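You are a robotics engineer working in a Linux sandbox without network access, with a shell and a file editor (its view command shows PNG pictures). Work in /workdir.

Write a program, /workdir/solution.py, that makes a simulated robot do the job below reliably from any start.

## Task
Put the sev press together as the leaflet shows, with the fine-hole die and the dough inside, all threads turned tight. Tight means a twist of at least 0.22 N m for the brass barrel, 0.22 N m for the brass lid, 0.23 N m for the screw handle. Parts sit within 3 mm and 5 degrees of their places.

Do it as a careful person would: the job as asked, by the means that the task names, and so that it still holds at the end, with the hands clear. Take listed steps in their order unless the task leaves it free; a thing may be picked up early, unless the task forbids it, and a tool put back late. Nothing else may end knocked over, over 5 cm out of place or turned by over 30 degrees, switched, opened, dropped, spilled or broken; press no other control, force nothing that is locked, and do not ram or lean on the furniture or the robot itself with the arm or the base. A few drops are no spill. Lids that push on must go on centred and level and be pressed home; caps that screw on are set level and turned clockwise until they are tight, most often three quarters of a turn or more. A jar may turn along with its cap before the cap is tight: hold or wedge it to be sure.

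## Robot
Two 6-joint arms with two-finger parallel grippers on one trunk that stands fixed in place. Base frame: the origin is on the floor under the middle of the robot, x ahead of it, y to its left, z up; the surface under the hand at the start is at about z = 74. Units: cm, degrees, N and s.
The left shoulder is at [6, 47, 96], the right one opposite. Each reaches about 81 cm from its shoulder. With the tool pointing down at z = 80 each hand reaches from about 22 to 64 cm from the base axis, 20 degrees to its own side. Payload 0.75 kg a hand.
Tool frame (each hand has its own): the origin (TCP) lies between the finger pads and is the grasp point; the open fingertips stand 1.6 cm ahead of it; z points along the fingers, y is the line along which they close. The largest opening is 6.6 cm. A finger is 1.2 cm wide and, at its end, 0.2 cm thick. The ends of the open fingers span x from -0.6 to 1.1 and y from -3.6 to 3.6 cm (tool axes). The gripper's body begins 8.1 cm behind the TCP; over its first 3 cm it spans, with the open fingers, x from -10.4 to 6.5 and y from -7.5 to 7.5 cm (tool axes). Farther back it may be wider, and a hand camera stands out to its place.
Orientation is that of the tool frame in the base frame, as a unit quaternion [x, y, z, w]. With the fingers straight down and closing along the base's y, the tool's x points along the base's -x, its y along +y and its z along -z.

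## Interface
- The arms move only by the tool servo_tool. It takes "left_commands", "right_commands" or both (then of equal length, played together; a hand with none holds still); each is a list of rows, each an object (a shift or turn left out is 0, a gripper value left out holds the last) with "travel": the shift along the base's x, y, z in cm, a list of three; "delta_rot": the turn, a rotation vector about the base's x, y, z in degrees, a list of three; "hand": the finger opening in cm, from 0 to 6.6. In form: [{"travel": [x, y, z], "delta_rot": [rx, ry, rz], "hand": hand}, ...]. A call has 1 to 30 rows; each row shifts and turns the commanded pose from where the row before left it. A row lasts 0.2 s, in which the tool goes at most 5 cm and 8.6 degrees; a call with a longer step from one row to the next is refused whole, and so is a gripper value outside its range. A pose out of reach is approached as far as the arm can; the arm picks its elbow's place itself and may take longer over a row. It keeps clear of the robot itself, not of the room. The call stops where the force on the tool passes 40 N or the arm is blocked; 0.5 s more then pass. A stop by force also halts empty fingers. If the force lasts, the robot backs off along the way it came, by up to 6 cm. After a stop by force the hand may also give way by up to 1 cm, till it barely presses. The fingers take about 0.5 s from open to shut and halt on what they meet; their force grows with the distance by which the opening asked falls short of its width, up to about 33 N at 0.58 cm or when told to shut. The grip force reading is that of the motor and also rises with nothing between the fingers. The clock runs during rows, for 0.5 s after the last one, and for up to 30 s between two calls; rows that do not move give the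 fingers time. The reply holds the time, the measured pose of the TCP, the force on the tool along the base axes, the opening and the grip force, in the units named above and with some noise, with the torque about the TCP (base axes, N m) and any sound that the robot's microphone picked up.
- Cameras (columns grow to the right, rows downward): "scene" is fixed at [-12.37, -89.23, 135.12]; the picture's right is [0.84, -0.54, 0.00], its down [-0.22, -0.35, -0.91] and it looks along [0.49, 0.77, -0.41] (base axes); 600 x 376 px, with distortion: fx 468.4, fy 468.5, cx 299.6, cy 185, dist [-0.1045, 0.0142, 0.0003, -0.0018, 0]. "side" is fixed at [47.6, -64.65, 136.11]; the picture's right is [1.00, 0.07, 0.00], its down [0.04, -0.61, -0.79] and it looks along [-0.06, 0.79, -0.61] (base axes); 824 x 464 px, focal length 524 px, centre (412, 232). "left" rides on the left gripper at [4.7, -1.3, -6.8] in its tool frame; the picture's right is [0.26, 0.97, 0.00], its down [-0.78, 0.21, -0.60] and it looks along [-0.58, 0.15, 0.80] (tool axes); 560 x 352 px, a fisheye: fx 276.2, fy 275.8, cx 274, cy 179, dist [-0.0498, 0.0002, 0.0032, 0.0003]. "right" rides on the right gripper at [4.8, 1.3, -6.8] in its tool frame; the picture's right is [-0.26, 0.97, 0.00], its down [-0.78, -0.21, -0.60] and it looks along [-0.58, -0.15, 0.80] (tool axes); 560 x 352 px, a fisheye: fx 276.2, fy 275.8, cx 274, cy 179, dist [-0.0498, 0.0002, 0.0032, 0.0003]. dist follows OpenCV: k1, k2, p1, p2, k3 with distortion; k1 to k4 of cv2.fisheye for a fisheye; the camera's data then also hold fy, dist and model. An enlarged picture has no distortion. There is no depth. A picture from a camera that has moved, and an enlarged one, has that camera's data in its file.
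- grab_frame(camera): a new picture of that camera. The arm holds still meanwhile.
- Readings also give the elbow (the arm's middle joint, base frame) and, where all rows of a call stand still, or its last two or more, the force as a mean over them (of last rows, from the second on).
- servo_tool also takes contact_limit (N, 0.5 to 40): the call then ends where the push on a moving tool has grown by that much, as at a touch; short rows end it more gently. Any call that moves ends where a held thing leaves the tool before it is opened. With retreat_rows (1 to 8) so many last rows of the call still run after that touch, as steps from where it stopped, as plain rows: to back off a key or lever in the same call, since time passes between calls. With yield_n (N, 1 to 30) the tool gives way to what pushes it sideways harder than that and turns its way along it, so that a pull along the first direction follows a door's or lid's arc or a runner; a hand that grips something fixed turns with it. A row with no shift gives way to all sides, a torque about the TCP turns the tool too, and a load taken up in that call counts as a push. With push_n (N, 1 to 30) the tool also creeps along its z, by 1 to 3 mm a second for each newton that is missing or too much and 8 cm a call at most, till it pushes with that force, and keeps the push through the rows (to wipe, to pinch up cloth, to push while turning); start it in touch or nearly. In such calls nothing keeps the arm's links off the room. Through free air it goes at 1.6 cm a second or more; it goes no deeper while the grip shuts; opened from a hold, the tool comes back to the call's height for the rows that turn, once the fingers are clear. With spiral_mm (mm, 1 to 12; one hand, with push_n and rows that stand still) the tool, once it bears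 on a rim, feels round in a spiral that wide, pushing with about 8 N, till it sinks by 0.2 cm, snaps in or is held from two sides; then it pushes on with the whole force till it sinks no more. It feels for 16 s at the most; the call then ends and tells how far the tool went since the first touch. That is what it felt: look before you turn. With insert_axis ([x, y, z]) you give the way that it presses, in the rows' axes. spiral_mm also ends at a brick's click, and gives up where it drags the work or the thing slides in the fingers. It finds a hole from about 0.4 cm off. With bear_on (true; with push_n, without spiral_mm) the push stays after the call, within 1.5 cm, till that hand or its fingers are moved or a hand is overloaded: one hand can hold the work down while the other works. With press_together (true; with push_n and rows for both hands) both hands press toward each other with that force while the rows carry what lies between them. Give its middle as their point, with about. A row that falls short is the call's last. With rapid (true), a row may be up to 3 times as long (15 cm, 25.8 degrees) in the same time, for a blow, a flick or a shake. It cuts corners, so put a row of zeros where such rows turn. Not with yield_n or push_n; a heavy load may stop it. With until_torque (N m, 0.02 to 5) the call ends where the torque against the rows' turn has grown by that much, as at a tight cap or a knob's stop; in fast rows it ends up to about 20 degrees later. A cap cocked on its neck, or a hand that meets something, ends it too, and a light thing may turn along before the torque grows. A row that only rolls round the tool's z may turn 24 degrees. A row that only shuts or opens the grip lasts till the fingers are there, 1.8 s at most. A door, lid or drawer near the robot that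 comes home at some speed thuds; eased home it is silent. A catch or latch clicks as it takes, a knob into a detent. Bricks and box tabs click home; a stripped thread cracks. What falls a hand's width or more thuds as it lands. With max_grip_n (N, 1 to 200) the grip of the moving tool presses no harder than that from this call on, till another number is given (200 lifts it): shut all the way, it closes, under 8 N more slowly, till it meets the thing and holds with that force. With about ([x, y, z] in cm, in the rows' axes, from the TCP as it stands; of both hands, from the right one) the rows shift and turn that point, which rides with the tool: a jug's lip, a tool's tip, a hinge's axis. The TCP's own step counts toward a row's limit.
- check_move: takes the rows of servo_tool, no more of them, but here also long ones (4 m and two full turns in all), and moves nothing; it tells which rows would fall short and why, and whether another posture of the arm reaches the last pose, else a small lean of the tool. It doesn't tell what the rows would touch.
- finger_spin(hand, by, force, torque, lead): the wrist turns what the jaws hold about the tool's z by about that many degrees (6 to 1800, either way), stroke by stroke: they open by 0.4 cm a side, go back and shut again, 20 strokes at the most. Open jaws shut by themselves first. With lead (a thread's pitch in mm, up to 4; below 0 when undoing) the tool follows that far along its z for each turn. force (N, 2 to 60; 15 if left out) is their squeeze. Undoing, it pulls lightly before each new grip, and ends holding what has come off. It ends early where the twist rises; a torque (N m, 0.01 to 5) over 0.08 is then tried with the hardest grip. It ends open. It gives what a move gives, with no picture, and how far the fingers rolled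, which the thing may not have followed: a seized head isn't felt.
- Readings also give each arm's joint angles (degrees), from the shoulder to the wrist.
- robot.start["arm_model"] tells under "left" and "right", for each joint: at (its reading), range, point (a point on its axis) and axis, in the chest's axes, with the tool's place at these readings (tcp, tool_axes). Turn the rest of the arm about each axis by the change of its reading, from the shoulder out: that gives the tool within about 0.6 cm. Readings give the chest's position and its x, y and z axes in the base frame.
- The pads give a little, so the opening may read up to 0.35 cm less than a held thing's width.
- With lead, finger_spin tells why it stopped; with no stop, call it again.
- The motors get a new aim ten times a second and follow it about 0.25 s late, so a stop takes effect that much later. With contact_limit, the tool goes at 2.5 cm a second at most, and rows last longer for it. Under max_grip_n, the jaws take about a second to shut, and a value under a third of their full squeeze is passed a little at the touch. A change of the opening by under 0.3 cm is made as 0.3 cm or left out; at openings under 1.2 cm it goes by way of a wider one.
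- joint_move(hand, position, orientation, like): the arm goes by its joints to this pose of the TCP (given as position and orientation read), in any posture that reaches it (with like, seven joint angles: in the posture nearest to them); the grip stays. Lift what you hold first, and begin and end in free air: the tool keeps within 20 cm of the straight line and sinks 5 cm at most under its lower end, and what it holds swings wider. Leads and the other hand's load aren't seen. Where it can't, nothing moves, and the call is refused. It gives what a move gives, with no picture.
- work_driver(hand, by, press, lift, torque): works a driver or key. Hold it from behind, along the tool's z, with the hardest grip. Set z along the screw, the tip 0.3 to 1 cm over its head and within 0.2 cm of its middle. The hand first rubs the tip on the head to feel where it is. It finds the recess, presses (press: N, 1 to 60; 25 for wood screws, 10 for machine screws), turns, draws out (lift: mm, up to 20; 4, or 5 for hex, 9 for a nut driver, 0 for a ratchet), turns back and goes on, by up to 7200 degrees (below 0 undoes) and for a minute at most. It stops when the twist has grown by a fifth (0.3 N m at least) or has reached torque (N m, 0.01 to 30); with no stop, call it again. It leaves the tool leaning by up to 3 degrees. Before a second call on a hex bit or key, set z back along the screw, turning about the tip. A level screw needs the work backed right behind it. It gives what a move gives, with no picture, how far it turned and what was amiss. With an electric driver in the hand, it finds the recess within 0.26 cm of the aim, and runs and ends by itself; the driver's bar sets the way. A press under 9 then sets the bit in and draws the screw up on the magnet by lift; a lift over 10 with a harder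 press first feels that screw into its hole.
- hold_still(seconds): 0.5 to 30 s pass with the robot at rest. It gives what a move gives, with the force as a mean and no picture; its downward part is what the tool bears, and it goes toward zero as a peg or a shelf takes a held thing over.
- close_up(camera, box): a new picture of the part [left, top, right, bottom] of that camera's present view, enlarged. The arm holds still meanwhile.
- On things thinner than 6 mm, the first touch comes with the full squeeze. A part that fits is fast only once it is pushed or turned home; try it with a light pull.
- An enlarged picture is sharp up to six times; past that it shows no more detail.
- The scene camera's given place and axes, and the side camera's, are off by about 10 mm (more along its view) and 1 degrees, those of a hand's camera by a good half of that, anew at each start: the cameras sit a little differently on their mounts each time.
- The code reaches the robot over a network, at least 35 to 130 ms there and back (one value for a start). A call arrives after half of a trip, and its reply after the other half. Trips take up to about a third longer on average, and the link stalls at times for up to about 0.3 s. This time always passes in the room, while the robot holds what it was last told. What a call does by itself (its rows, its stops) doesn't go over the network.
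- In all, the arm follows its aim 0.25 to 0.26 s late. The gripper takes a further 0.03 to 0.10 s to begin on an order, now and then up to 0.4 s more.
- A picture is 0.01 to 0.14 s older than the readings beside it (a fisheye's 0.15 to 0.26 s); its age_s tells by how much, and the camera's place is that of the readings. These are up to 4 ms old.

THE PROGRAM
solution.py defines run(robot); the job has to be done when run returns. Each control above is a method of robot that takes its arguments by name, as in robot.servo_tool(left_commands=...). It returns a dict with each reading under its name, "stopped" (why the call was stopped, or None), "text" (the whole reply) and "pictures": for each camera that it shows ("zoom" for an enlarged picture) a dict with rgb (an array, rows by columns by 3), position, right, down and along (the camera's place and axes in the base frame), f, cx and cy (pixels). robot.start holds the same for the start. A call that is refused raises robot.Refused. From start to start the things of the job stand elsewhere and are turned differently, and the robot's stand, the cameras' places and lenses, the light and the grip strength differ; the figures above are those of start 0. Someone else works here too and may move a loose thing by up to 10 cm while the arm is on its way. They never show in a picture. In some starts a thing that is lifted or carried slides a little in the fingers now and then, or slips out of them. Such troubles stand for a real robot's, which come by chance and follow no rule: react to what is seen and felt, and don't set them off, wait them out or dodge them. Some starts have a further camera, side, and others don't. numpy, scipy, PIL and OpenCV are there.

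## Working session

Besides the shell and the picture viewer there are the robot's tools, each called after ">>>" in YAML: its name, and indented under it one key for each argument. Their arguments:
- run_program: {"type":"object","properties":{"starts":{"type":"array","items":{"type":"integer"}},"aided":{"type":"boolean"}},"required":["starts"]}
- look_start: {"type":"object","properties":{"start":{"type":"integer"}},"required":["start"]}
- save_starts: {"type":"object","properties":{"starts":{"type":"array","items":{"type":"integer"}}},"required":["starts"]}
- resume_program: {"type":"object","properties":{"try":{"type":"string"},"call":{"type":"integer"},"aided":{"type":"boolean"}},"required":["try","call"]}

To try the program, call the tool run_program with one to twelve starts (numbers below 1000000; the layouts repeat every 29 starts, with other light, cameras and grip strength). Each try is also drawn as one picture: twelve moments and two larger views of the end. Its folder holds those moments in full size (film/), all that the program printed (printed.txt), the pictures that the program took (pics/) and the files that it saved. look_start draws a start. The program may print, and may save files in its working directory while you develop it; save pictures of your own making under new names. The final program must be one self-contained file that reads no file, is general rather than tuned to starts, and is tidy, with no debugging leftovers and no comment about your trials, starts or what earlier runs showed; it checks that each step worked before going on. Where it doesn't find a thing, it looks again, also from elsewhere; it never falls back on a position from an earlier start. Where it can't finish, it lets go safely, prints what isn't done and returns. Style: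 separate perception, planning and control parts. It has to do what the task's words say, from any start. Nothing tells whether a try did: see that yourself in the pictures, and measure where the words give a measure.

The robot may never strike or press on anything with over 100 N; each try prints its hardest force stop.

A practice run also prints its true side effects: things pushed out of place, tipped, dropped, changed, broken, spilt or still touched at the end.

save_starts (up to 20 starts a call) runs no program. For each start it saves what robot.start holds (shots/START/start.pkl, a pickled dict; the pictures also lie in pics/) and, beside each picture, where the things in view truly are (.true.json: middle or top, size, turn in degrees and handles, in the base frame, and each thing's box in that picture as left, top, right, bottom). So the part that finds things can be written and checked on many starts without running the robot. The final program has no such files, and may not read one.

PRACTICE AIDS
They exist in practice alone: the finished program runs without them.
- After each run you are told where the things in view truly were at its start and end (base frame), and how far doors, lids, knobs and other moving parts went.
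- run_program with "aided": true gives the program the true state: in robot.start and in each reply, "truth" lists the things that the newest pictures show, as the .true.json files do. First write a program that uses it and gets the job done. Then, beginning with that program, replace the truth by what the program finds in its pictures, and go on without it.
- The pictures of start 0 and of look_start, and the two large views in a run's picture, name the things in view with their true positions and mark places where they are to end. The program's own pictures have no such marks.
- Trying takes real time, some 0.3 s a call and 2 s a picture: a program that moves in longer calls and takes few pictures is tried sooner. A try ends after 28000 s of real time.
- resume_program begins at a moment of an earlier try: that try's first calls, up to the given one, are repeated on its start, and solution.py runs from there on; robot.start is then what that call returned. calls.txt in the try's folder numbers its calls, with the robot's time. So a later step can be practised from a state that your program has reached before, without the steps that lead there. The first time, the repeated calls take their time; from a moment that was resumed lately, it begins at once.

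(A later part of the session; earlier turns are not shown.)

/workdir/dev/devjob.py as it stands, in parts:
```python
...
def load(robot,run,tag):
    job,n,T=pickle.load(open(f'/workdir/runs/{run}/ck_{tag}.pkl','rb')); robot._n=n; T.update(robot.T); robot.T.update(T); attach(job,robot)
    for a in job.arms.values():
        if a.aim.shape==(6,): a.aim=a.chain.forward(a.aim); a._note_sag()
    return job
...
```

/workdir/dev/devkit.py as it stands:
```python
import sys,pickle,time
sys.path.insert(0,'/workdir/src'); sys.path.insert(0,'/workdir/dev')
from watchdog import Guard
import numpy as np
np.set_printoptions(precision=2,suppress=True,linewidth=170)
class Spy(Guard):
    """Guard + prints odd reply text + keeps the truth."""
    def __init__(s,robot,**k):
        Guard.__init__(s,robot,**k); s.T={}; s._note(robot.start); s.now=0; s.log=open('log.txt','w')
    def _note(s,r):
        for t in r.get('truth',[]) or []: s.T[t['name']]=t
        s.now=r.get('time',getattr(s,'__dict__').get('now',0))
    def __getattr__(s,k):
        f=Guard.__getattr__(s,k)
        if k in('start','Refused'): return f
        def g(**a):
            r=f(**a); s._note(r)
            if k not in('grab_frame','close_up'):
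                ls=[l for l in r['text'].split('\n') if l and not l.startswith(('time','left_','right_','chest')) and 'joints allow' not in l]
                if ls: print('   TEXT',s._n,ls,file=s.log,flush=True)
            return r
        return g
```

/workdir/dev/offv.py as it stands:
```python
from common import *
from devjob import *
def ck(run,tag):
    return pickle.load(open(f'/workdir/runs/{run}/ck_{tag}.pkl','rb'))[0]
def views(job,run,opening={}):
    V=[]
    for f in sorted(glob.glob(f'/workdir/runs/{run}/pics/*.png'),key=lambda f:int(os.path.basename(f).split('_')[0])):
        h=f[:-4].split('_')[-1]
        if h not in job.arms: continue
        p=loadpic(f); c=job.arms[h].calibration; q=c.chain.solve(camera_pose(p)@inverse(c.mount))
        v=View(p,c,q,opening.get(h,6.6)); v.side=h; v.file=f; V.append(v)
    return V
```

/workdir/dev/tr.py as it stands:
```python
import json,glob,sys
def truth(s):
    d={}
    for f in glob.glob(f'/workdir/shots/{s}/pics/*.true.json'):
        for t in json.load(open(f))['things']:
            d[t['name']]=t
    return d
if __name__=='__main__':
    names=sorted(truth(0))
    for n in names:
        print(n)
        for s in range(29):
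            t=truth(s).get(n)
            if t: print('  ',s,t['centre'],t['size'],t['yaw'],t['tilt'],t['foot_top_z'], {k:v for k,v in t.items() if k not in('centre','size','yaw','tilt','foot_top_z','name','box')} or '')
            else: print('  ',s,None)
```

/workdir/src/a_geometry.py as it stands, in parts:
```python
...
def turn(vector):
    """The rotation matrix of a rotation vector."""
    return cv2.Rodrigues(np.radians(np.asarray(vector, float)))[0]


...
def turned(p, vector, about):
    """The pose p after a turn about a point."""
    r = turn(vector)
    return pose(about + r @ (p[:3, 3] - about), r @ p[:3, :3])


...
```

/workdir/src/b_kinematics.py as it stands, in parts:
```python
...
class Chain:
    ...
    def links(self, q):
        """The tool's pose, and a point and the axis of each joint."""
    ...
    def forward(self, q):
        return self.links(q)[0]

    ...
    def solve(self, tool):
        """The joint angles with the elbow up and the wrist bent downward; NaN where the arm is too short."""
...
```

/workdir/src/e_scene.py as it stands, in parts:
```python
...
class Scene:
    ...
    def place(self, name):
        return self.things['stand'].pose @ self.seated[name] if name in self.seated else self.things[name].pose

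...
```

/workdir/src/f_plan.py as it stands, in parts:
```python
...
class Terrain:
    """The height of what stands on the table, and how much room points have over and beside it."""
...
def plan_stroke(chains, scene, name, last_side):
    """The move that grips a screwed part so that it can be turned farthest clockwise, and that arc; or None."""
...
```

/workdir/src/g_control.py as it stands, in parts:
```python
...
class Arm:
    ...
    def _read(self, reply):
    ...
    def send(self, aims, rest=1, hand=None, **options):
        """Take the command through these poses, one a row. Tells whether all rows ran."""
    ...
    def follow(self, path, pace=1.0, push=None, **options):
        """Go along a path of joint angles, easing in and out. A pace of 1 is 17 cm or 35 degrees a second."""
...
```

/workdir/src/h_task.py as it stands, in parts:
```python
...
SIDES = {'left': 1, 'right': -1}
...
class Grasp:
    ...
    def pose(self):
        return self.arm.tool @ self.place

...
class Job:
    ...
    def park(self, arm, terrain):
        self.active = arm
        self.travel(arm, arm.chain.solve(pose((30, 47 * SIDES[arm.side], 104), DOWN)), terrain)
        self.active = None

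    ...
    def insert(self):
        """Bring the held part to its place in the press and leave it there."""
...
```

```bash
cd /workdir; for s in 0 2 9 14 19 25; do echo "== $s"; grep -h FOUND runs/032_start$s/log.txt; wc -l runs/032_start$s/log.txt; done; grep -E "check|PRINT" runs/032_start0/log.txt | cut -c1-150 | head -40
```

```text
== 0
FOUND dis:0.55/0.2/0 yok:0.56/0.1/0 die:0.64/0.1/-0 bar:0.64/0.2/1 dou:0.81/0.1/1 pis:0.65/0.1/0 lid:0.67/0.1/0 han:0.53/0.2/-3
254 runs/032_start0/log.txt
== 2
FOUND dis:0.52/0.3/0 yok:0.63/0.3/2 die:0.61/0.5/0 bar:0.57/0.2/-1 dou:0.84/0.2/1 pis:0.65/0.2/0 lid:0.66/0.3/0 han:0.65/0.2/-1
368 runs/032_start2/log.txt
== 9
FOUND dis:0.53/0.4/0 yok:0.67/0.3/0 die:0.61/0.2/0 bar:0.54/0.6/1 dou:0.80/0.4/0 pis:0.74/0.2/0 lid:0.70/0.3/0 han:0.48/0.2/1
279 runs/032_start9/log.txt
== 14
FOUND dis:0.55/84.4/16 yok:0.56/0.2/0 die:0.53/0.2/1 bar:0.62/0.2/-0 dou:0.87/0.1/1 pis:0.68/0.1/0 lid:0.64/0.2/0 han:0.55/0.2/-0
384 runs/032_start14/log.txt
== 19
FOUND dis:0.56/0.2/0 yok:0.64/0.3/0 die:0.60/0.2/1 bar:0.52/0.2/-0 dou:0.75/0.1/1 pis:0.64/0.1/0 lid:0.58/0.2/0 han:0.58/0.1/-2
724 runs/032_start19/log.txt
== 25
FOUND dis:0.53/0.2/0 yok:0.59/0.3/1 die:0.58/0.5/-1 bar:0.57/0.2/-0 dou:0.82/0.1/0 pis:0.72/0.1/0 lid:0.69/0.2/0 han:0.61/0.1/-1
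425 runs/032_start25/log.txt
49 check score=0.00 dish at [-5.44 28.34  2.28] tilt 0.1 | err [ 0.16  0.04 -0.02] truetilt 0
49 PRINT Trying again: the dish is not where it was.
69 check score=0.63 dish at [-5.34 28.53  2.3 ] tilt 0.0 | err [0.26 0.23 0.  ] truetilt 0
71 check score=0.25 dish at [-5.34 28.53  2.3 ] tilt 0.0 | err [0.26 0.23 0.  ] truetilt 0
111 check score=0.60 yoke at [ 6.18 24.92  2.06] tilt 0.0 | err [ 0.18 -0.08 -0.14] truetilt 0 yawerr 0.2
114 check score=0.59 yoke at [ 6.17 24.91  2.04] tilt 0.1 | err [ 0.17 -0.09 -0.16] truetilt 0 yawerr 0.3
150 check score=0.71 die at [-20.42  12.52   1.61] tilt 23.9 | err [ 0.08 -0.18  0.21] truetilt 17
153 check score=0.63 die at [-20.46  12.6    1.42] tilt 32.4 | err [ 0.04 -0.1   0.02] truetilt 17
182 check score=0.11 barrel at [  6.97 -35.25   3.58] tilt 86.3 | err [ 0.07 -0.05  0.08] truetilt 85
182 PRINT Trying again: the barrel is not where it was.
202 check score=0.35 barrel at [  6.85 -35.36   3.43] tilt 86.2 | err [-0.05 -0.16 -0.07] truetilt 85
202 PRINT Trying again: the barrel is not where it was.
222 check score=0.57 barrel at [  6.86 -35.17   3.59] tilt 85.8 | err [-0.04  0.03  0.09] truetilt 85
225 check score=0.48 barrel at [  6.86 -35.12   3.66] tilt 84.4 | err [-0.04  0.08  0.16] truetilt 85
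259 PRINT Trying again: the barrel is not in its place.
345 PRINT Trying again: the barrel is not seen to be down.
374 check score=0.88 dough at [  8.52 -17.98   3.87] tilt 0.3 | err [ 0.22 -0.18  0.07] truetilt 0
376 check score=0.66 dough at [  8.5  -17.98   3.88] tilt 0.1 | err [ 0.2  -0.18  0.08] truetilt 0
378 PRINT Trying again: the dough is not in the fingers.
452 check score=0.84 dough at [-15.9  -56.46   2.23] tilt 89.5 | err [ 0.   -0.06  0.13] truetilt 89
455 check score=0.86 dough at [-15.94 -56.48   2.24] tilt 90.9 | err [-0.04 -0.08  0.14] truetilt 89
498 check score=0.82 piston at [ -4.27 -18.73   2.77] tilt 0.0 | err [-0.07  0.07  0.07] truetilt 0
501 check score=0.75 piston at [ -4.33 -18.73   2.83] tilt 0.0 | err [-0.13  0.07  0.13] truetilt 0
534 check score=0.67 lid at [ -4.81 -28.44   2.93] tilt 0.0 | err [ 0.09 -0.14 -0.07] truetilt 0
536 check score=0.65 lid at [ -4.77 -28.42   2.95] tilt 0.0 | err [ 0.13 -0.12 -0.05] truetilt 0
640 PRINT Trying again: there is no way to take the handle.
656 PRINT Trying again: there is no way to take the handle.
673 PRINT Trying again: there is no way to take the handle.
690 PRINT Trying again: there is no way to take the handle.
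707 PRINT Trying again: there is no way to take the handle.
724 PRINT Trying again: there is no way to take the handle.
741 PRINT Trying again: there is no way to take the handle.
758 PRINT Giving up: the handle could not be fitted.
759 PRINT Not done: handle.
```

```bash
cd /workdir; cat dev/mont.py dev/common.py; d=runs/032_start0; python dev/mont.py /tmp/m.jpg 3 0.5 $d/ov0049_check* $d/ov0071_check* $d/ov0153_check* $d/ov0182_check* $d/ov0202_check* $d/ov0222_check*; sed -n '/^374/,/^452/p' $d/log.txt | cut -c1-200 | head -20
```

```text
import sys
from PIL import Image, ImageDraw
def mont(files,out,cols=3,scale=1.0,labels=None):
    ims=[Image.open(f).convert('RGB') if isinstance(f,str) else Image.fromarray(f) for f in files]
    w=max(i.width for i in ims); h=max(i.height for i in ims)
    w=int(w*scale);h=int(h*scale)
    rows=(len(ims)+cols-1)//cols
    M=Image.new('RGB',(cols*w,rows*h))
    for k,i in enumerate(ims):
        i=i.resize((int(i.width*scale),int(i.height*scale)),Image.LANCZOS)
        ImageDraw.Draw(i).text((3,3),labels[k] if labels else (files[k][-30:] if isinstance(files[k],str) else str(k)),fill=(255,0,255))
        M.paste(i,((k%cols)*w,(k//cols)*h))
    M.save(out)
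if __name__=='__main__':
    mont(sys.argv[4:],sys.argv[1],int(sys.argv[2]),float(sys.argv[3]))
import sys,pickle,json,glob,os
sys.path.insert(0,'/workdir/dev'); sys.path.insert(0,'/workdir/src')
import numpy as np, cv2
from PIL import Image
from mont import mont
from tr import truth
np.set_printoptions(precision=2,suppress=True,linewidth=170)
def loadpic(f):
    p=json.load(open(f[:-4]+'.json')); p['rgb']=np.array(Image.open(f).convert('RGB')); return p
def overlay(view,sights,scale=1,crop=None):
    im=view.rgb.copy()
    if scale!=1: im=cv2.resize(im,None,fx=scale,fy=scale,interpolation=cv2.INTER_CUBIC)
    U=[]
    for s in sights:
        if s.view is not view: continue
        s.trace(); U.append(s.uv)
        for u,v in s.uv: cv2.circle(im,(int(((u+.5)*scale-.5)*16),int(((v+.5)*scale-.5)*16)),12,(0,0,255),-1,cv2.LINE_AA,4)
    if crop and U and len(np.vstack(U)):
        U=np.vstack(U)*scale; lo=np.maximum(U.min(0)-crop,0).astype(int); hi=(U.max(0)+crop).astype(int); im=im[lo[1]:hi[1],lo[0]:hi[0]]
    return im
374 check score=0.88 dough at [  8.52 -17.98   3.87] tilt 0.3 | err [ 0.22 -0.18  0.07] truetilt 0
376 check score=0.66 dough at [  8.5  -17.98   3.88] tilt 0.1 | err [ 0.2  -0.18  0.08] truetilt 0
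377 at grip miss=[-0.05  0.04 -0.04]
378 gripped opening=3.60 width=4.20
378 PRINT Trying again: the dough is not in the fingers.
   TEXT 389 ['heard: thud']
396 search what=dough point=[54.02 -6.06] found=[]
402 search what=dough point=[55.78 -8.18] found=[]
409 search what=dough point=[45.78 11.82] found=[]
416 search what=dough point=[31.78 -0.18] found=[]
422 search what=dough point=[ 35.78 -20.18] found=[]
428 search what=dough point=[ 55.78 -30.18] found=[]
435 search what=dough point=[31.78 23.82] found=[]
441 search what=dough point=[55.78 31.82] found=[]
448 search what=dough point=[ 39.78 -42.18] found=['dough']
448 move side=right tilt=60 hop=False cost=4.43
452 check score=0.84 dough at [-15.9  -56.46   2.23] tilt 89.5 | err [ 0.   -0.06  0.13] truetilt 89
```

View /tmp/m.jpg

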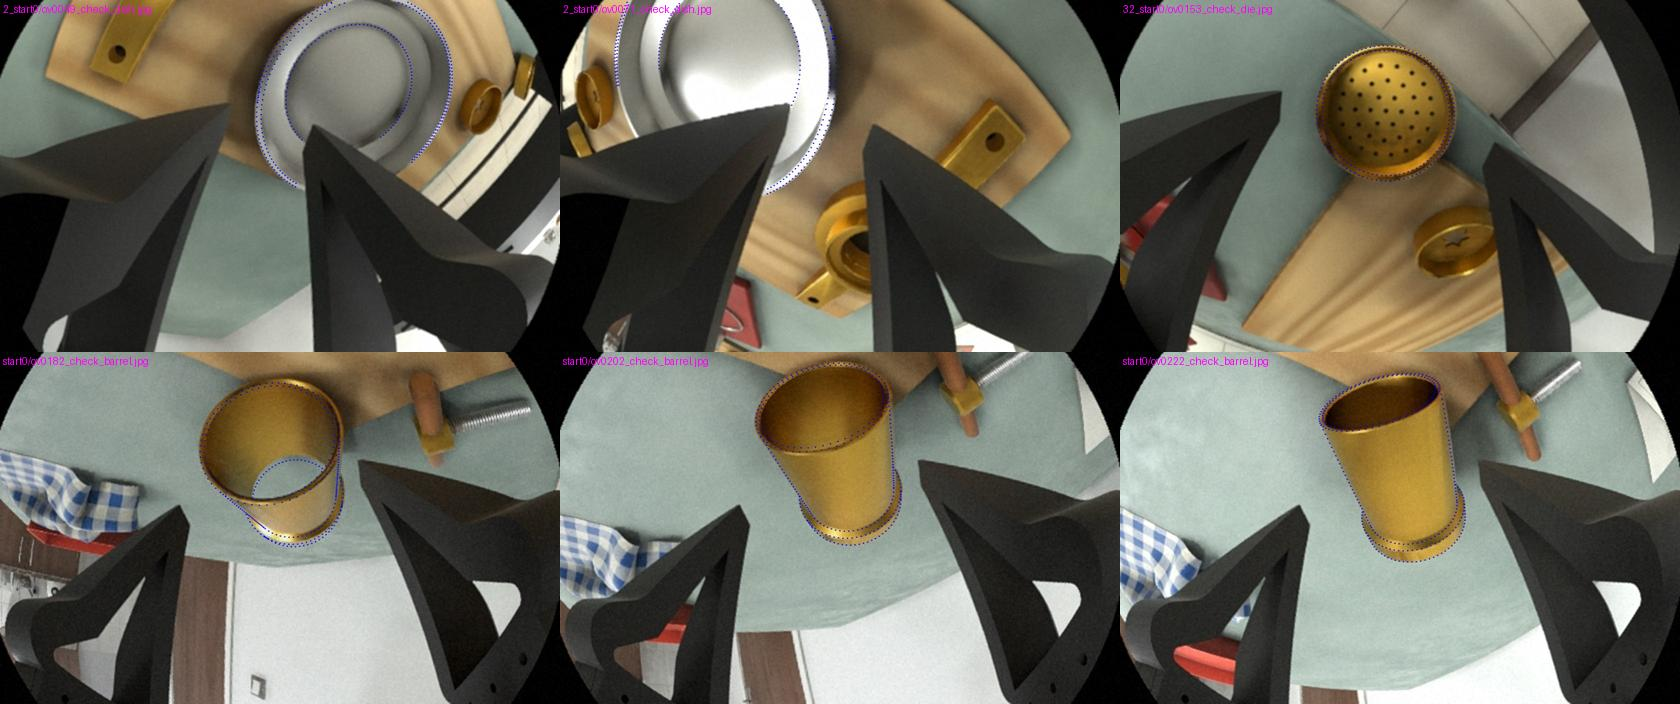

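```bash
cd /workdir; d=runs/032_start9; awk '/CK barrel/,/CK dough/' $d/log.txt | grep -v -E "TEXT|gripped" | cut -c1-190 | head -70
```

```text
CK barrel call 178 t 281.5
178 move side=right tilt=48 hop=False cost=2.76
182 check score=0.05 barrel at [ 16.24 -44.49   3.05] tilt 94.1 | err [0.64 0.01 0.05] truetilt 93
182 PRINT Trying again: the barrel is not where it was.
198 search what=barrel point=[ 62.3  -46.16] found=['barrel']
198 move side=right tilt=60 hop=False cost=3.06
201 check score=0.40 barrel at [ 15.8  -44.47   2.97] tilt 92.3 | err [ 0.2   0.03 -0.03] truetilt 93
204 check score=0.17 barrel at [ 15.8  -44.47   2.97] tilt 92.3 | err [ 0.2   0.03 -0.03] truetilt 93
208 at grip miss=[-0.04  0.06 -0.04]
211 held score=0.41 barrel at [ 15.46 -44.14   5.18] tilt 92.9 | err [ 0.36 -0.04 -0.12] truetilt 92 inhand [-0.11  0.03  0.12] [-1.38 -1.62 -0.34]
216 held score=0.43 barrel at [-0.17  0.12 13.77] tilt 1.1 | err [-0.07 -0.18 -0.33] truetilt 1 inhand [-0.13  0.08  0.09] [ 0.76 -2.6  -1.  ]
216 press score=0.64 barrel at [-0.18  0.24 13.8 ] tilt 1.1 | err [-0.08 -0.06 -0.3 ] truetilt 1
221 held score=0.44 barrel at [-0.11  0.15 12.17] tilt 1.3 | err [-0.01 -0.05 -0.03] truetilt 1 inhand [ 0.07  0.08 -0.  ] [ 3.4  -1.58 -2.8 ]
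221 press score=0.62 barrel at [-0.05  0.1  12.17] tilt 1.3 | err [ 0.05 -0.1  -0.03] truetilt 1
224 held score=0.45 barrel at [-0.03  0.06 11.61] tilt 2.9 | err [ 0.07 -0.24  0.01] truetilt 1 inhand [ 0.02  0.12 -0.22] [ 3.49  1.36 -2.41]
224 press score=0.61 barrel at [-0.03  0.06 11.59] tilt 2.9 | err [ 0.07 -0.24 -0.01] truetilt 1
229 lined up miss=0.03 barrel at [-0.01 -0.02 11.49] tilt 0.5
230 lowered height=0.58 barrel at [ 0.    0.11 10.98] tilt 0.7
231 wiggled height=0.13 barrel at [ 0.03 -0.12 10.53] tilt 0.2
236 inspect score=(0.5, 0.61) off=[-0.01  0.01  0.27] lean=1.43 barrel at [-0.01  0.01 10.4 ] tilt 0.1 | err [-0.01  0.01 -0.  ] truetilt 0
236 stroke side=right tilt=0 arc=300
239 screwed score=0.58 barrel at [ 0.01  0.01 10.4 ] tilt 0.1 | err [ 0.01  0.01 -0.  ] truetilt 0
244 twist arc=196.00 went=195.88 stop=False M=[0.38 0.02 0.13] F=[ 2.9  3.  -0.1] z=13.07
246 twist arc=104.12 went=1.95 stop=False M=[ 0.55 -0.28  0.1 ] F=[ 1.8  1.3 -0.4] z=13.40
248 twist arc=102.17 went=0.77 stop=False M=[0.07 0.11 0.1 ] F=[-6.3 -6.4 -2.8] z=12.82
250 twist arc=101.40 went=-25.32 stop=False M=[-0.12 -0.17 -0.02] F=[-7.1 -9.5 -3.3] z=13.17
252 twist arc=126.72 went=125.68 stop=False M=[-0.09  0.33  0.03] F=[-5.1 -7.7  3.3] z=12.79
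255 stroke side=right tilt=0 arc=300
257 screwed score=0.60 barrel at [ 0.01 -0.   10.28] tilt 0.0 | err [ 0.01 -0.   -0.12] truetilt 0
263 twist arc=196.00 went=195.56 stop=False M=[0.52 0.12 0.17] F=[3.  4.3 1.2] z=12.91
265 twist arc=104.44 went=1.76 stop=False M=[ 0.51 -0.18  0.11] F=[-1.6 -2.7 -0.7] z=13.26
267 twist arc=102.68 went=0.88 stop=False M=[0.11 0.05 0.07] F=[-5.1 -3.8 -3.3] z=12.83
269 twist arc=101.80 went=-23.20 stop=False M=[-0.14 -0.15 -0.07] F=[-6.5 -9.5 -3. ] z=13.16
271 twist arc=125.00 went=124.20 stop=False M=[0.11 0.13 0.06] F=[-6.1 -7.5 -0.2] z=12.37
274 stroke side=right tilt=0 arc=300
276 screwed score=0.60 barrel at [ 0.   -0.01 10.15] tilt 0.0 | err [-0.1  -0.01 -0.25] truetilt 0
285 twist arc=196.00 went=195.95 stop=False M=[0.55 0.11 0.11] F=[0.2 0.  7.7] z=12.62
287 twist arc=104.05 went=4.41 stop=False M=[ 0.77 -0.07  0.07] F=[-3.6 -2.8  4.4] z=12.76
289 twist arc=99.64 went=0.70 stop=False M=[0.11 0.3  0.05] F=[-9.4 -8.4  3.1] z=12.09
291 twist arc=98.94 went=-20.84 stop=False M=[-0.05 -0.12 -0.08] F=[-5.5 -7.6  1.3] z=12.10
293 twist arc=119.78 went=119.21 stop=False M=[0.04 0.33 0.11] F=[ -9.1 -10.4   9.7] z=11.80
296 stroke side=right tilt=0 arc=300
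298 screwed score=0.56 barrel at [ 0.03  0.01 10.03] tilt 0.2 | err [ 0.03 -0.09 -0.37] truetilt 0
307 twist arc=196.00 went=195.45 stop=False M=[0.22 0.05 0.13] F=[-3.4 -5.   0.9] z=12.68
309 twist arc=104.55 went=2.34 stop=False M=[ 0.67 -0.06  0.12] F=[-4.3 -5.5  1.9] z=12.95
310 twist arc=102.21 went=0.00 stop=False M=[ 0.09  0.09 -0.12] F=[2.6 3.  0.8] z=12.64
312 twist arc=102.21 went=-14.79 stop=False M=[-0.21 -0.22 -0.08] F=[-10.2 -13.2  -0.6] z=12.55
314 twist arc=117.00 went=116.27 stop=False M=[-0.25  0.36  0.08] F=[-0.3 -3.5  3.2] z=12.32
317 stroke side=right tilt=0 arc=300
319 screwed score=0.58 barrel at [0.03 0.03 9.9 ] tilt 0.2 | err [ 0.03 -0.07 -0.4 ] truetilt 0
325 twist arc=196.00 went=195.68 stop=False M=[ 0.67 -0.04  0.1 ] F=[-2.6 -3.4  4.8] z=12.38
327 twist arc=104.32 went=1.90 stop=False M=[ 0.55 -0.09  0.15] F=[-3.  -4.   1.5] z=12.65
329 twist arc=102.41 went=0.66 stop=False M=[-0.11  0.35  0.13] F=[-6.9 -5.9  2.9] z=12.14
331 twist arc=101.75 went=-11.71 stop=False M=[-0.39 -0.28 -0.05] F=[-10.7 -14.2  -0.9] z=12.15
333 twist arc=113.46 went=113.08 stop=False M=[-0.03  0.4   0.07] F=[-11.  -16.5   8. ] z=11.86
336 stroke side=right tilt=0 arc=300
338 screwed score=0.56 barrel at [0.01 0.02 9.78] tilt 0.1 | err [ 0.01  0.02 -0.52] truetilt 0
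343 twist arc=196.00 went=195.31 stop=False M=[0.38 0.05 0.13] F=[0.3 0.6 2.5] z=12.55
345 twist arc=104.69 went=1.94 stop=False M=[ 0.38 -0.05  0.11] F=[-0.7 -0.2  1.7] z=12.75
346 twist arc=102.76 went=-0.00 stop=False M=[-0.04  0.14 -0.13] F=[5.6 8.7 2. ] z=12.52
348 twist arc=102.76 went=-12.25 stop=False M=[-0.2  -0.22 -0.05] F=[-7.6 -9.8 -0.8] z=12.55
350 twist arc=115.01 went=114.11 stop=False M=[0.1  0.17 0.09] F=[ -6.5 -12.    2.9] z=12.39
353 PRINT The barrel turns on past the end of its thread.
353 tight turns=4.99
355 inspect score=(0.54, 0.57) off=[0.01 0.   0.  ] lean=0.13 barrel at [-0.01  0.01  9.95] tilt 0.1 | err [-0.01  0.01 -0.25] truetilt 0
CK dough call 355 t 634.7
```

```bash
cd /workdir; d=runs/032_start9; awk '/^236 stroke/,/^255 stroke/' $d/log.txt | cut -c1-260; grep -E "^ *(24[0-9]|25[0-3])\b" $d/calls.txt | cut -c1-260; cat src/b_kinematics.py | sed -n 1,79p
```

```text
236 stroke side=right tilt=0 arc=300
239 screwed score=0.58 barrel at [ 0.01  0.01 10.4 ] tilt 0.1 | err [ 0.01  0.01 -0.  ] truetilt 0
242 gripped opening=5.53 width=5.48
244 twist arc=196.00 went=195.88 stop=False M=[0.38 0.02 0.13] F=[ 2.9  3.  -0.1] z=13.07
   TEXT 245 ['right hand out of reach, approached as far as the arm can: row 1 (row 1: the arm is stretched; short by 0.3 cm and 1.0 degrees)']
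   TEXT 246 ['right hand out of reach, approached as far as the arm can: row 1 (row 1: the arm is stretched; short by 0.5 cm and 6.0 degrees)']
246 twist arc=104.12 went=1.95 stop=False M=[ 0.55 -0.28  0.1 ] F=[ 1.8  1.3 -0.4] z=13.40
248 twist arc=102.17 went=0.77 stop=False M=[0.07 0.11 0.1 ] F=[-6.3 -6.4 -2.8] z=12.82
   TEXT 250 ['right hand out of reach, approached as far as the arm can: row 4 (row 4: joint 6 at its end (1 is at the shoulder); short by 0.2 cm and 6.0 degrees)']
250 twist arc=101.40 went=-25.32 stop=False M=[-0.12 -0.17 -0.02] F=[-7.1 -9.5 -3.3] z=13.17
   TEXT 251 ['right hand out of reach, approached as far as the arm can: row 1 (row 1: joint 6 at its end (1 is at the shoulder); short by 0.2 cm and 8.0 degrees)']
252 twist arc=126.72 went=125.68 stop=False M=[-0.09  0.33  0.03] F=[-5.1 -7.7  3.3] z=12.79
255 stroke side=right tilt=0 arc=300
240 384.1 s servo_tool
241 384.9 s servo_tool
242 385.8 s servo_tool
243 386.6 s servo_tool
244 394.9 s servo_tool
245 395.7 s servo_tool
246 396.4 s servo_tool
247 399.6 s servo_tool
248 406.2 s servo_tool
249 409.4 s servo_tool
250 410.7 s servo_tool
251 411.5 s servo_tool
252 416.4 s servo_tool
253 417.2 s servo_tool
from a_geometry import *  # DEV

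# ======================================================================================
# Kinematics of one arm. Joint angles and poses may come as whole arrays of them.
# ======================================================================================

JOINTS = [0, 1, 3, 4, 5, 6]


def _about(axis, degrees):
    """Rotation matrices about the y (1) or z (2) axis."""
    c, s = np.cos(np.radians(degrees)), np.sin(np.radians(degrees))
    i, j = (axis + 1) % 3, (axis + 2) % 3
    result = np.zeros(np.shape(degrees) + (3, 3))
    result[..., axis, axis], result[..., i, i], result[..., j, j] = 1, c, c
    result[..., j, i], result[..., i, j] = s, -s
    return result


class Chain:
    """An arm that stands straight up at zero: a swivel, two hinges and a ball wrist."""

    def __init__(self, start, side):
        model = start['arm_model'][side]
        points = np.array(model['point'])[JOINTS]
        self.low, self.high = (np.array(model['range'])[JOINTS] + [5, -5]).T
        self.sense = np.sign(model['axis'][0][2])
        self.shoulder = np.array(start['chest position']) + points[1]
        at = np.array(model['at'])[JOINTS]
        self.upper = (points[2] - points[1]) @ _about(2, self.sense * at[0]) @ _about(1, at[1]) * [1, 0, 1]
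        self.fore = norm(points[4] - points[2])
        self.hand = norm(model['tcp'] - points[4])
        self.straight = math.degrees(math.atan2(self.upper[0], self.upper[2]))

    def links(self, q):
        """The tool's pose, and a point and the axis of each joint."""
        q = np.asarray(q, float)
        swivel = _about(2, self.sense * q[..., 0])
        upper = swivel @ _about(1, q[..., 1])
        fore = upper @ _about(1, q[..., 2])
        fork = fore @ _about(2, self.sense * q[..., 3])
        axes = fork @ _about(1, q[..., 4]) @ _about(2, self.sense * q[..., 5])
        elbow = self.shoulder + upper @ self.upper
        wrist = elbow + self.fore * fore[..., 2]
        tool = np.zeros(q.shape[:-1] + (4, 4))
        tool[..., :3, :3], tool[..., :3, 3], tool[..., 3, 3] = axes, wrist + self.hand * axes[..., 2], 1
        shoulder = np.broadcast_to(self.shoulder, elbow.shape)
        return (tool, np.stack([shoulder, shoulder, elbow, wrist, wrist, wrist], -2),
                np.stack([self.sense * swivel[..., 2], swivel[..., 1], swivel[..., 1], self.sense * fore[..., 2],
                          fork[..., 1], self.sense * axes[..., 2]], -2))

    def forward(self, q):
        return self.links(q)[0]

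    def jacobian(self, q, point):
        """The shift (cm) of a point that rides on the tool, and its turn (degrees), per degree of each joint."""
        _, points, axes = self.links(q)
        return np.vstack([np.radians(np.cross(axes, point - points)).T, axes.T])

    def solve(self, tool):
        """The joint angles with the elbow up and the wrist bent downward; NaN where the arm is too short."""
        wrist = tool[..., :3, 3] - self.hand * tool[..., :3, 2] - self.shoulder
        swivel = np.degrees(np.arctan2(wrist[..., 1], wrist[..., 0]))
        out, up, upper = np.hypot(wrist[..., 0], wrist[..., 1]), wrist[..., 2], norm(self.upper)
        cosine = (out ** 2 + up ** 2 - upper ** 2 - self.fore ** 2) / (2 * upper * self.fore)
        bend = np.arccos(np.where(np.abs(cosine) <= 1, cosine, np.nan))
        lean = np.degrees(np.arctan2(out, up) - np.arctan2(self.fore * np.sin(bend), upper + self.fore * np.cos(bend)))
        fore = _about(2, swivel) @ _about(1, lean + np.degrees(bend))
        rest = np.swapaxes(fore, -1, -2) @ tool[..., :3, :3]
        fork = np.degrees(np.arctan2(rest[..., 1, 2], rest[..., 0, 2]))
        pitch = np.degrees(np.arctan2(np.hypot(rest[..., 0, 2], rest[..., 1, 2]), rest[..., 2, 2]))
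        roll = np.degrees(np.arctan2(rest[..., 2, 1], -rest[..., 2, 0]))
        return np.stack([self.sense * swivel, lean - self.straight, np.degrees(bend) + self.straight,
                         self.sense * fork, pitch, self.sense * roll], -1)

    def margin(self, q):
        """How far the joints are from their ends, from a straight elbow and from a straight wrist."""
        low = np.array([self.low[0], self.low[1], self.straight + 10, self.low[3], 10, self.low[5]])
        return np.nan_to_num(np.minimum(q - low, self.high - q).min(-1), nan=-99.0)
```

```bash
cd /workdir; cat > dev/t1.py <<'E'
from offv import *
job=ck('032_start9','dough'); sc=job.scene
for s,c in job.chains.items(): print(s,c.low,c.high,c.sense,c.straight,job.arms[s].calibration.offset)
mv,arc=plan_stroke(job.chains,sc,'barrel','right')
c=job.chains[mv.side]; ax=sc.place('barrel')[:3,3]
for a in range(0,arc+1,50): print(a,c.solve(turned(mv.tool,-a*Z,ax)))
print(job.arms['right'].sag)
E
timeout 100 python dev/t1.py; grep -h "TEXT" runs/032_start*/log.txt | sed -E 's/TEXT [0-9]+//; s/[0-9]+\.[0-9]+/N/g; s/rows? [0-9, -]+/row /g' | cut -c1-200 | sort | uniq -c | sort -rn | head -30
```

```text
left [-170.  -99.    7. -170. -100. -170.] [170.  65. 173. 170. 121. 170.] -1.0 11.232829154638624 [-0.23  0.1  -0.01 -1.51  0.08  0.25  0.49  0.22  0.5  -0.27 -0.01 -0.03]
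right [-170.  -99.    7. -170. -100. -170.] [170.  65. 173. 170. 121. 170.] 1.0 11.226705305463334 [ 0.06  0.23 -0.29  1.08 -2.01  5.33  0.02 -0.05  0.23  0.69 -0.3  -0.03]
0 [  50.95   51.19   44.16   -0.09   84.65 -152.32]
50 [  51.06   51.89   42.82   -0.05   85.35 -102.21]
100 [ 50.98  52.67  41.33   0.02  86.08 -52.3 ]
150 [50.76 52.96 40.78  0.08 86.3  -2.52]
200 [50.57 52.53 41.61  0.08 85.83 47.28]
250 [50.53 51.71 43.17  0.03 85.04 97.25]
300 [ 50.68  51.11  44.33  -0.05  84.49 147.4 ]
(array([ 1.06, -2.83,  2.42]), array([[ 1.  , -0.09, -0.02],
       [ 0.09,  0.99, -0.06],
       [ 0.02,  0.06,  1.  ]]))
     74     ['right hand out of reach, approached as far as the arm can: row (row : the arm is stretched; short by N cm and N degrees)']
     44     ['right hand out of reach, approached as far as the arm can: row (row : joint 6 at its end (1 is at the shoulder); short by N cm and N degrees)']
     30     ['stopped in row (right hand): the torque grew by the amount asked; the commanded pose is now the measured one']
     29     ['stopped in row (left hand): the torque grew by the amount asked; the commanded pose is now the measured one']
     21     ['left hand out of reach, approached as far as the arm can: row (row : the arm is stretched; short by N cm and N degrees)']
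      5     ['stopped in row (right hand): the held thing left the tool; the commanded pose is now the measured one']
      3     ['right hand out of reach, approached as far as the arm can: row (row : joint 2 at its end (1 is at the shoulder); short by N cm and N degrees)']
      3     ['left hand out of reach, approached as far as the arm can: row (row : joint 6 at its end (1 is at the shoulder); short by N cm and N degrees)']
      1     ['right hand out of reach, approached as far as the arm can: row (row : the arm is stretched; short by N cm and N degrees)', 'stopped in row (right hand): the torque grew by the amount asked; the 
      1     ['right hand out of reach, approached as far as the arm can: row (row : joint 2, 3, 6 at its end (1 is at the shoulder); short by N cm and N degrees)']
      1     ['right hand out of reach, approached as far as the arm can: row (row : joint 2 at its end (1 is at the shoulder); short by N cm and N degrees)', 'stopped in row (right hand): the torque grew by t
      1     ['heard: thud']
```

```bash
cd /workdir; cat > solution.py <<'E'
import sys; sys.path.insert(0,'/workdir/dev')
from devjob import *
def run(robot):
    robot=Spy(robot,total=900); job=Job(robot); rng=np.random.default_rng(1); out={}
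    for side,arm in job.arms.items():
        sg=SIDES[side]; D=out[side]=[]; bare=Terrain([])
        other=job.arms['left' if side=='right' else 'right']; job.park(other,bare); job.active=arm
        def rec(tag): D.append((tag,arm.aim.copy(),arm.reading.copy(),arm.way.copy(),arm.force.copy(),arm.torque.copy()))
        n=0
        for k in range(400):
            q=np.array([rng.uniform(20,55),rng.uniform(0,60),rng.uniform(25,110),rng.uniform(-50,50),rng.uniform(25,110),rng.uniform(-160,160)])
            q[0]*=sg*-1*arm.chain.sense
            t=arm.chain.forward(q)
            if not (100<t[2,3]<115 and 30<t[0,3]<50 and t[2,2]<-.4 and t[1,3]*sg>-5): continue
            arm.follow(np.linspace(arm.q,q,30)[1:]); arm.send([arm.aim],rest=2); rec('free'); n+=1
            if n==16:
                r=robot.joint_move(hand=side,position=t[:3,3].tolist(),orientation=Rotation.from_matrix(t[:3,:3]).as_quat().tolist(),like=np.insert(arm.reading,2,0).tolist())
                arm._read(r); arm.aim=t; rec('jm'); print(side,'jm',r['time'],arm.reading-q)
            if n>=28: break
    pickle.dump((out,job.chains),open('sag.pkl','wb'))
E
```

```text
(no output)
```

>>> run_program:
  starts: [9,2]
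  aided: true

```text
start 9: the program ran to its end; ended at 348 s after 131 calls; force stops 0; side effects: none; picture: runs/033_start9/film.png
truly, at the start (base frame, cm): press stand middle [41.4, -3.4, 77.2], turned -101.0 degrees; catch dish middle [38.0, 27.5, 76.3], turned -90.0 degrees; brass yoke middle [44.6, 15.7, 76.2], turned -5.0 degrees; fine-hole die middle [27.1, 7.5, 74.7], turned 125.0 degrees; dough roll middle [45.6, -41.1, 76.8], turned -127.0 degrees; brass piston middle [37.0, -22.0, 76.7], turned -90.0 degrees; brass barrel middle [57.0, -47.9, 77.0], turned 102.0 degrees; brass lid middle [36.3, -31.5, 77.0], turned -90.0 degrees; screw handle middle [22.7, -19.0, 75.0], turned 7.0 degrees; barrel board middle [37.5, -27.0, 76.1], turned -90.0 degrees; star die middle [26.7, 20.0, 75.7], turned -90.0 degrees; die board middle [38.5, 24.0, 74.5], turned -90.0 degrees; napkin middle [35.6, -62.9, 75.5], its own corners [[38.2, -60.4, 74.0], [42.6, -66.4, 75.9], [37.0, -76.0, 74.1], [24.5, -53.9, 74.1]], 38% lying open
truly, at the end (base frame, cm): press stand middle [41.4, -3.4, 77.2], turned -101.0 degrees; catch dish middle [38.0, 27.5, 76.3], turned -90.0 degrees; brass yoke middle [44.6, 15.7, 76.2], turned -5.0 degrees; fine-hole die middle [27.1, 7.5, 74.7], turned 125.0 degrees; dough roll middle [45.6, -41.1, 76.8], turned -127.0 degrees; brass piston middle [37.0, -22.0, 76.7], turned -90.0 degrees; brass barrel middle [57.0, -47.9, 77.0], turned 102.0 degrees; brass lid middle [36.3, -31.5, 77.0], turned -90.0 degrees; screw handle middle [22.7, -19.0, 75.0], turned 7.0 degrees; die board middle [38.5, 24.0, 74.5], turned -90.0 degrees; star die middle [26.7, 20.0, 75.7], turned -90.0 degrees; barrel board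 middle [37.5, -27.0, 76.1], turned -90.0 degrees
left jm 116.9 [-0.43  0.74  0.37  0.21  0.01 -0.01]
right jm 282.5 [-0.46  1.1  -0.12 -0.2   0.41  0.07]

start 2: the program ran to its end; ended at 348 s after 131 calls; force stops 0; side effects: none; picture: runs/033_start2/film.png
truly, at the start (base frame, cm): press stand middle [40.3, -1.2, 77.2], turned -84.0 degrees; catch dish middle [38.0, 27.5, 76.3], turned -90.0 degrees; brass yoke middle [40.2, 15.2, 76.2], turned -175.0 degrees; fine-hole die middle [29.3, 39.6, 74.7], turned -139.0 degrees; dough roll middle [49.8, -24.3, 77.8], turned -5.0 degrees; brass piston middle [37.0, -22.0, 76.7], turned -90.0 degrees; brass barrel middle [48.4, -35.0, 78.0], turned -2.0 degrees; brass lid middle [36.3, -31.5, 77.0], turned -90.0 degrees; screw handle middle [42.4, -14.3, 76.0], turned -173.0 degrees; star die middle [26.7, 20.0, 75.7], turned -90.0 degrees; barrel board middle [37.5, -27.0, 76.1], turned -90.0 degrees; die board middle [38.5, 24.0, 74.5], turned -90.0 degrees; leaflet middle [66.0, -3.1, 87.3], turned -86.0 degrees
truly, at the end (base frame, cm): press stand middle [40.3, -1.2, 77.2], turned -84.0 degrees; catch dish middle [38.0, 27.5, 76.3], turned -90.0 degrees; brass yoke middle [40.2, 15.2, 76.2], turned -175.0 degrees; fine-hole die middle [29.3, 39.6, 74.7], turned -139.0 degrees; dough roll middle [49.8, -24.3, 77.8], turned -5.0 degrees; brass piston middle [37.0, -22.0, 76.7], turned -90.0 degrees; brass barrel middle [48.4, -35.0, 78.0], turned -2.0 degrees; brass lid middle [36.3, -31.5, 77.0], turned -90.0 degrees; screw handle middle [42.4, -14.3, 76.0], turned -173.0 degrees; die board middle [38.5, 24.0, 74.5], turned -90.0 degrees; star die middle [26.7, 20.0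, 75.7], turned -90.0 degrees; barrel board middle [37.5, -27.0, 76.1], turned -90.0 degrees; leaflet middle [66.0, -3.1, 87.3], turned -86.0 degrees
left jm 117.0 [-0.33  1.08  0.15 -0.    0.2  -0.32]
right jm 283.0 [-0.33  1.47 -0.01 -0.12  0.22  0.58]
```

```bash
cd /workdir; cat > dev/sagfit.py <<'E'
from common import *
from devjob import *
from scipy.optimize import least_squares
def grav(c,q):
    tool,P,A=c.links(q)
    pts=[P[2],P[3],tool[:3,3]-10*tool[:3,2],tool[:3,3]-10*tool[:3,2]+3*tool[:3,0]]
    first=[2,3,6,6]
    return np.array([[np.cross(p-P[j],-Z)@A[j]*(j<f) for j in range(6)] for p,f in zip(pts,first)])/100
for run in ('033_start9','033_start2'):
    out,ch=pickle.load(open(f'runs/{run}/sag.pkl','rb'))
    for side,D in out.items():
        c=ch[side]; k=[d[0] for d in D].index('jm')
        def res(x,show=False):
            R=[]
            for i,(tag,aim,rd,way,F,M) in enumerate(D):
                if tag=='jm': continue
                e=x[:6] if i<k else x[6:12]
                cmd=c.solve(pose(aim[:3,3]+e[:3],aim[:3,:3]@turn(e[3:])))
                G=grav(c,rd)
                sag=(x[12:16]@G)/STIFFNESS
                R.append(rd-(cmd-x[16:22]*way+sag))
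            return np.array(R)
        r=least_squares(lambda x:np.r_[res(x).ravel(),.01*x[12:16]],np.r_[np.zeros(16),DEAD_BAND])
        x=r.x; print(run,side,'E',x[:6],'Ejm',x[6:12],'\n   m',x[12:16],'db',x[16:],'rms',res(x).std(0))
E
timeout 300 python dev/sagfit.py
```

```text
033_start9 left E [-0.11  0.26  0.74  1.76 -0.95  3.84] Ejm [-0.1   0.11  0.06 -0.06  0.08 -0.11] 
   m [ 2.01  1.24 -3.91  5.99] db [0.39 0.58 0.5  0.14 0.16 0.11] rms [0.24 0.4  0.69 0.4  0.45 2.63]
033_start9 right E [ 0.05  0.01  0.71 -0.52 -1.09 -0.08] Ejm [ 0.02 -0.03  0.04 -0.07  0.01  0.01] 
   m [ 2.58  1.41  2.51 -0.41] db [0.37 0.57 0.35 0.16 0.07 0.28] rms [0.1  0.19 0.23 0.12 0.15 0.15]
033_start2 left E [ 0.25  0.24  0.28  1.98 -1.43  7.86] Ejm [ 0.04  0.12  0.    0.03  0.32 -0.43] 
   m [ -6.05   1.63 -10.59  13.7 ] db [0.48 0.38 0.4  0.1  0.18 0.01] rms [0.51 0.48 1.08 0.78 0.82 5.29]
033_start2 right E [ 0.09  0.02  0.66 -0.78 -0.86 -0.04] Ejm [-0.03 -0.01 -0.03  0.01  0.03 -0.1 ] 
   m [-0.06  1.55  3.32 -1.02] db [0.28 0.5  0.29 0.13 0.11 0.35] rms [0.1  0.2  0.3  0.13 0.15 0.16]
```

```bash
cd /workdir; cut -c1-250 runs/033_start*/log.txt; cat >> dev/sagfit.py <<'E'
print('--- per joint')
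for run in ('033_start9','033_start2'):
    out,ch=pickle.load(open(f'runs/{run}/sag.pkl','rb'))
    for side,D in out.items():
        c=ch[side]; k=[d[0] for d in D].index('jm')
        DD=D[k+1:]
        Y=np.array([d[2]-c.solve(d[1]) for d in DD]); W=np.array([d[3] for d in DD]); G=np.array([grav(c,d[2]) for d in DD])
        print(run,side)
        for j in range(6):
            g=G[:,:,j]@[1.5,1.5,2.5,0]; Am=np.c_[W[:,j],g]
            s=np.linalg.lstsq(Am,Y[:,j],rcond=None)[0]; print('  j',j,'db %.2f k %.2f rms %.2f'%(-s[0],s[1],(Y[:,j]-Am@s).std()),'meanY %.2f g %.2f'%(Y[:,j].mean(),g.mean()),end=';' if j%2==0 else '\n')
E
timeout 300 python dev/sagfit.py | sed -n '/per joint/,$p'
```

```text
   TEXT 22 ['left hand out of reach, approached as far as the arm can: row 18 (row 18: the arm is stretched; short by 0.3 cm and 3.0 degrees)']
   TEXT 22 ['left hand out of reach, approached as far as the arm can: row 19 (row 19: the arm is stretched; short by 0.4 cm and 3.0 degrees)']
--- per joint
033_start9 left
  j 0 db 0.28 k 0.00 rms 0.05 meanY -0.12 g 0.00;  j 1 db 0.53 k 0.42 rms 0.23 meanY 0.79 g 1.88
  j 2 db 0.49 k 0.69 rms 0.41 meanY 0.82 g 1.20;  j 3 db 0.10 k 2.34 rms 0.14 meanY 0.03 g -0.01
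  j 4 db 0.14 k 0.56 rms 0.17 meanY -0.03 g 0.01;  j 5 db 0.28 k 0.00 rms 0.19 meanY -0.09 g 0.00
033_start9 right
  j 0 db 0.34 k 0.00 rms 0.08 meanY -0.10 g 0.00;  j 1 db 0.54 k 0.53 rms 0.21 meanY 1.03 g 1.94
  j 2 db 0.32 k 0.38 rms 0.23 meanY 0.45 g 1.19;  j 3 db 0.20 k 1.95 rms 0.15 meanY 0.08 g 0.02
  j 4 db 0.12 k 1.36 rms 0.15 meanY 0.04 g 0.00;  j 5 db 0.22 k -0.00 rms 0.13 meanY -0.10 g 0.00
033_start2 left
  j 0 db 0.35 k 0.00 rms 0.12 meanY -0.16 g 0.00;  j 1 db 0.50 k 0.46 rms 0.12 meanY 0.87 g 1.88
  j 2 db 0.39 k 0.61 rms 0.24 meanY 0.73 g 1.20;  j 3 db 0.15 k 2.31 rms 0.11 meanY 0.14 g -0.01
  j 4 db 0.10 k 1.00 rms 0.23 meanY -0.10 g 0.01;  j 5 db 0.27 k -0.00 rms 0.14 meanY -0.11 g -0.00
033_start2 right
  j 0 db 0.27 k 0.00 rms 0.11 meanY -0.05 g 0.00;  j 1 db 0.53 k 0.44 rms 0.13 meanY 0.85 g 1.94
  j 2 db 0.37 k 0.51 rms 0.25 meanY 0.62 g 1.19;  j 3 db 0.09 k 2.03 rms 0.11 meanY 0.04 g 0.02
  j 4 db 0.13 k 1.02 rms 0.12 meanY -0.01 g 0.00;  j 5 db 0.32 k 0.00 rms 0.20 meanY -0.12 g -0.00
```

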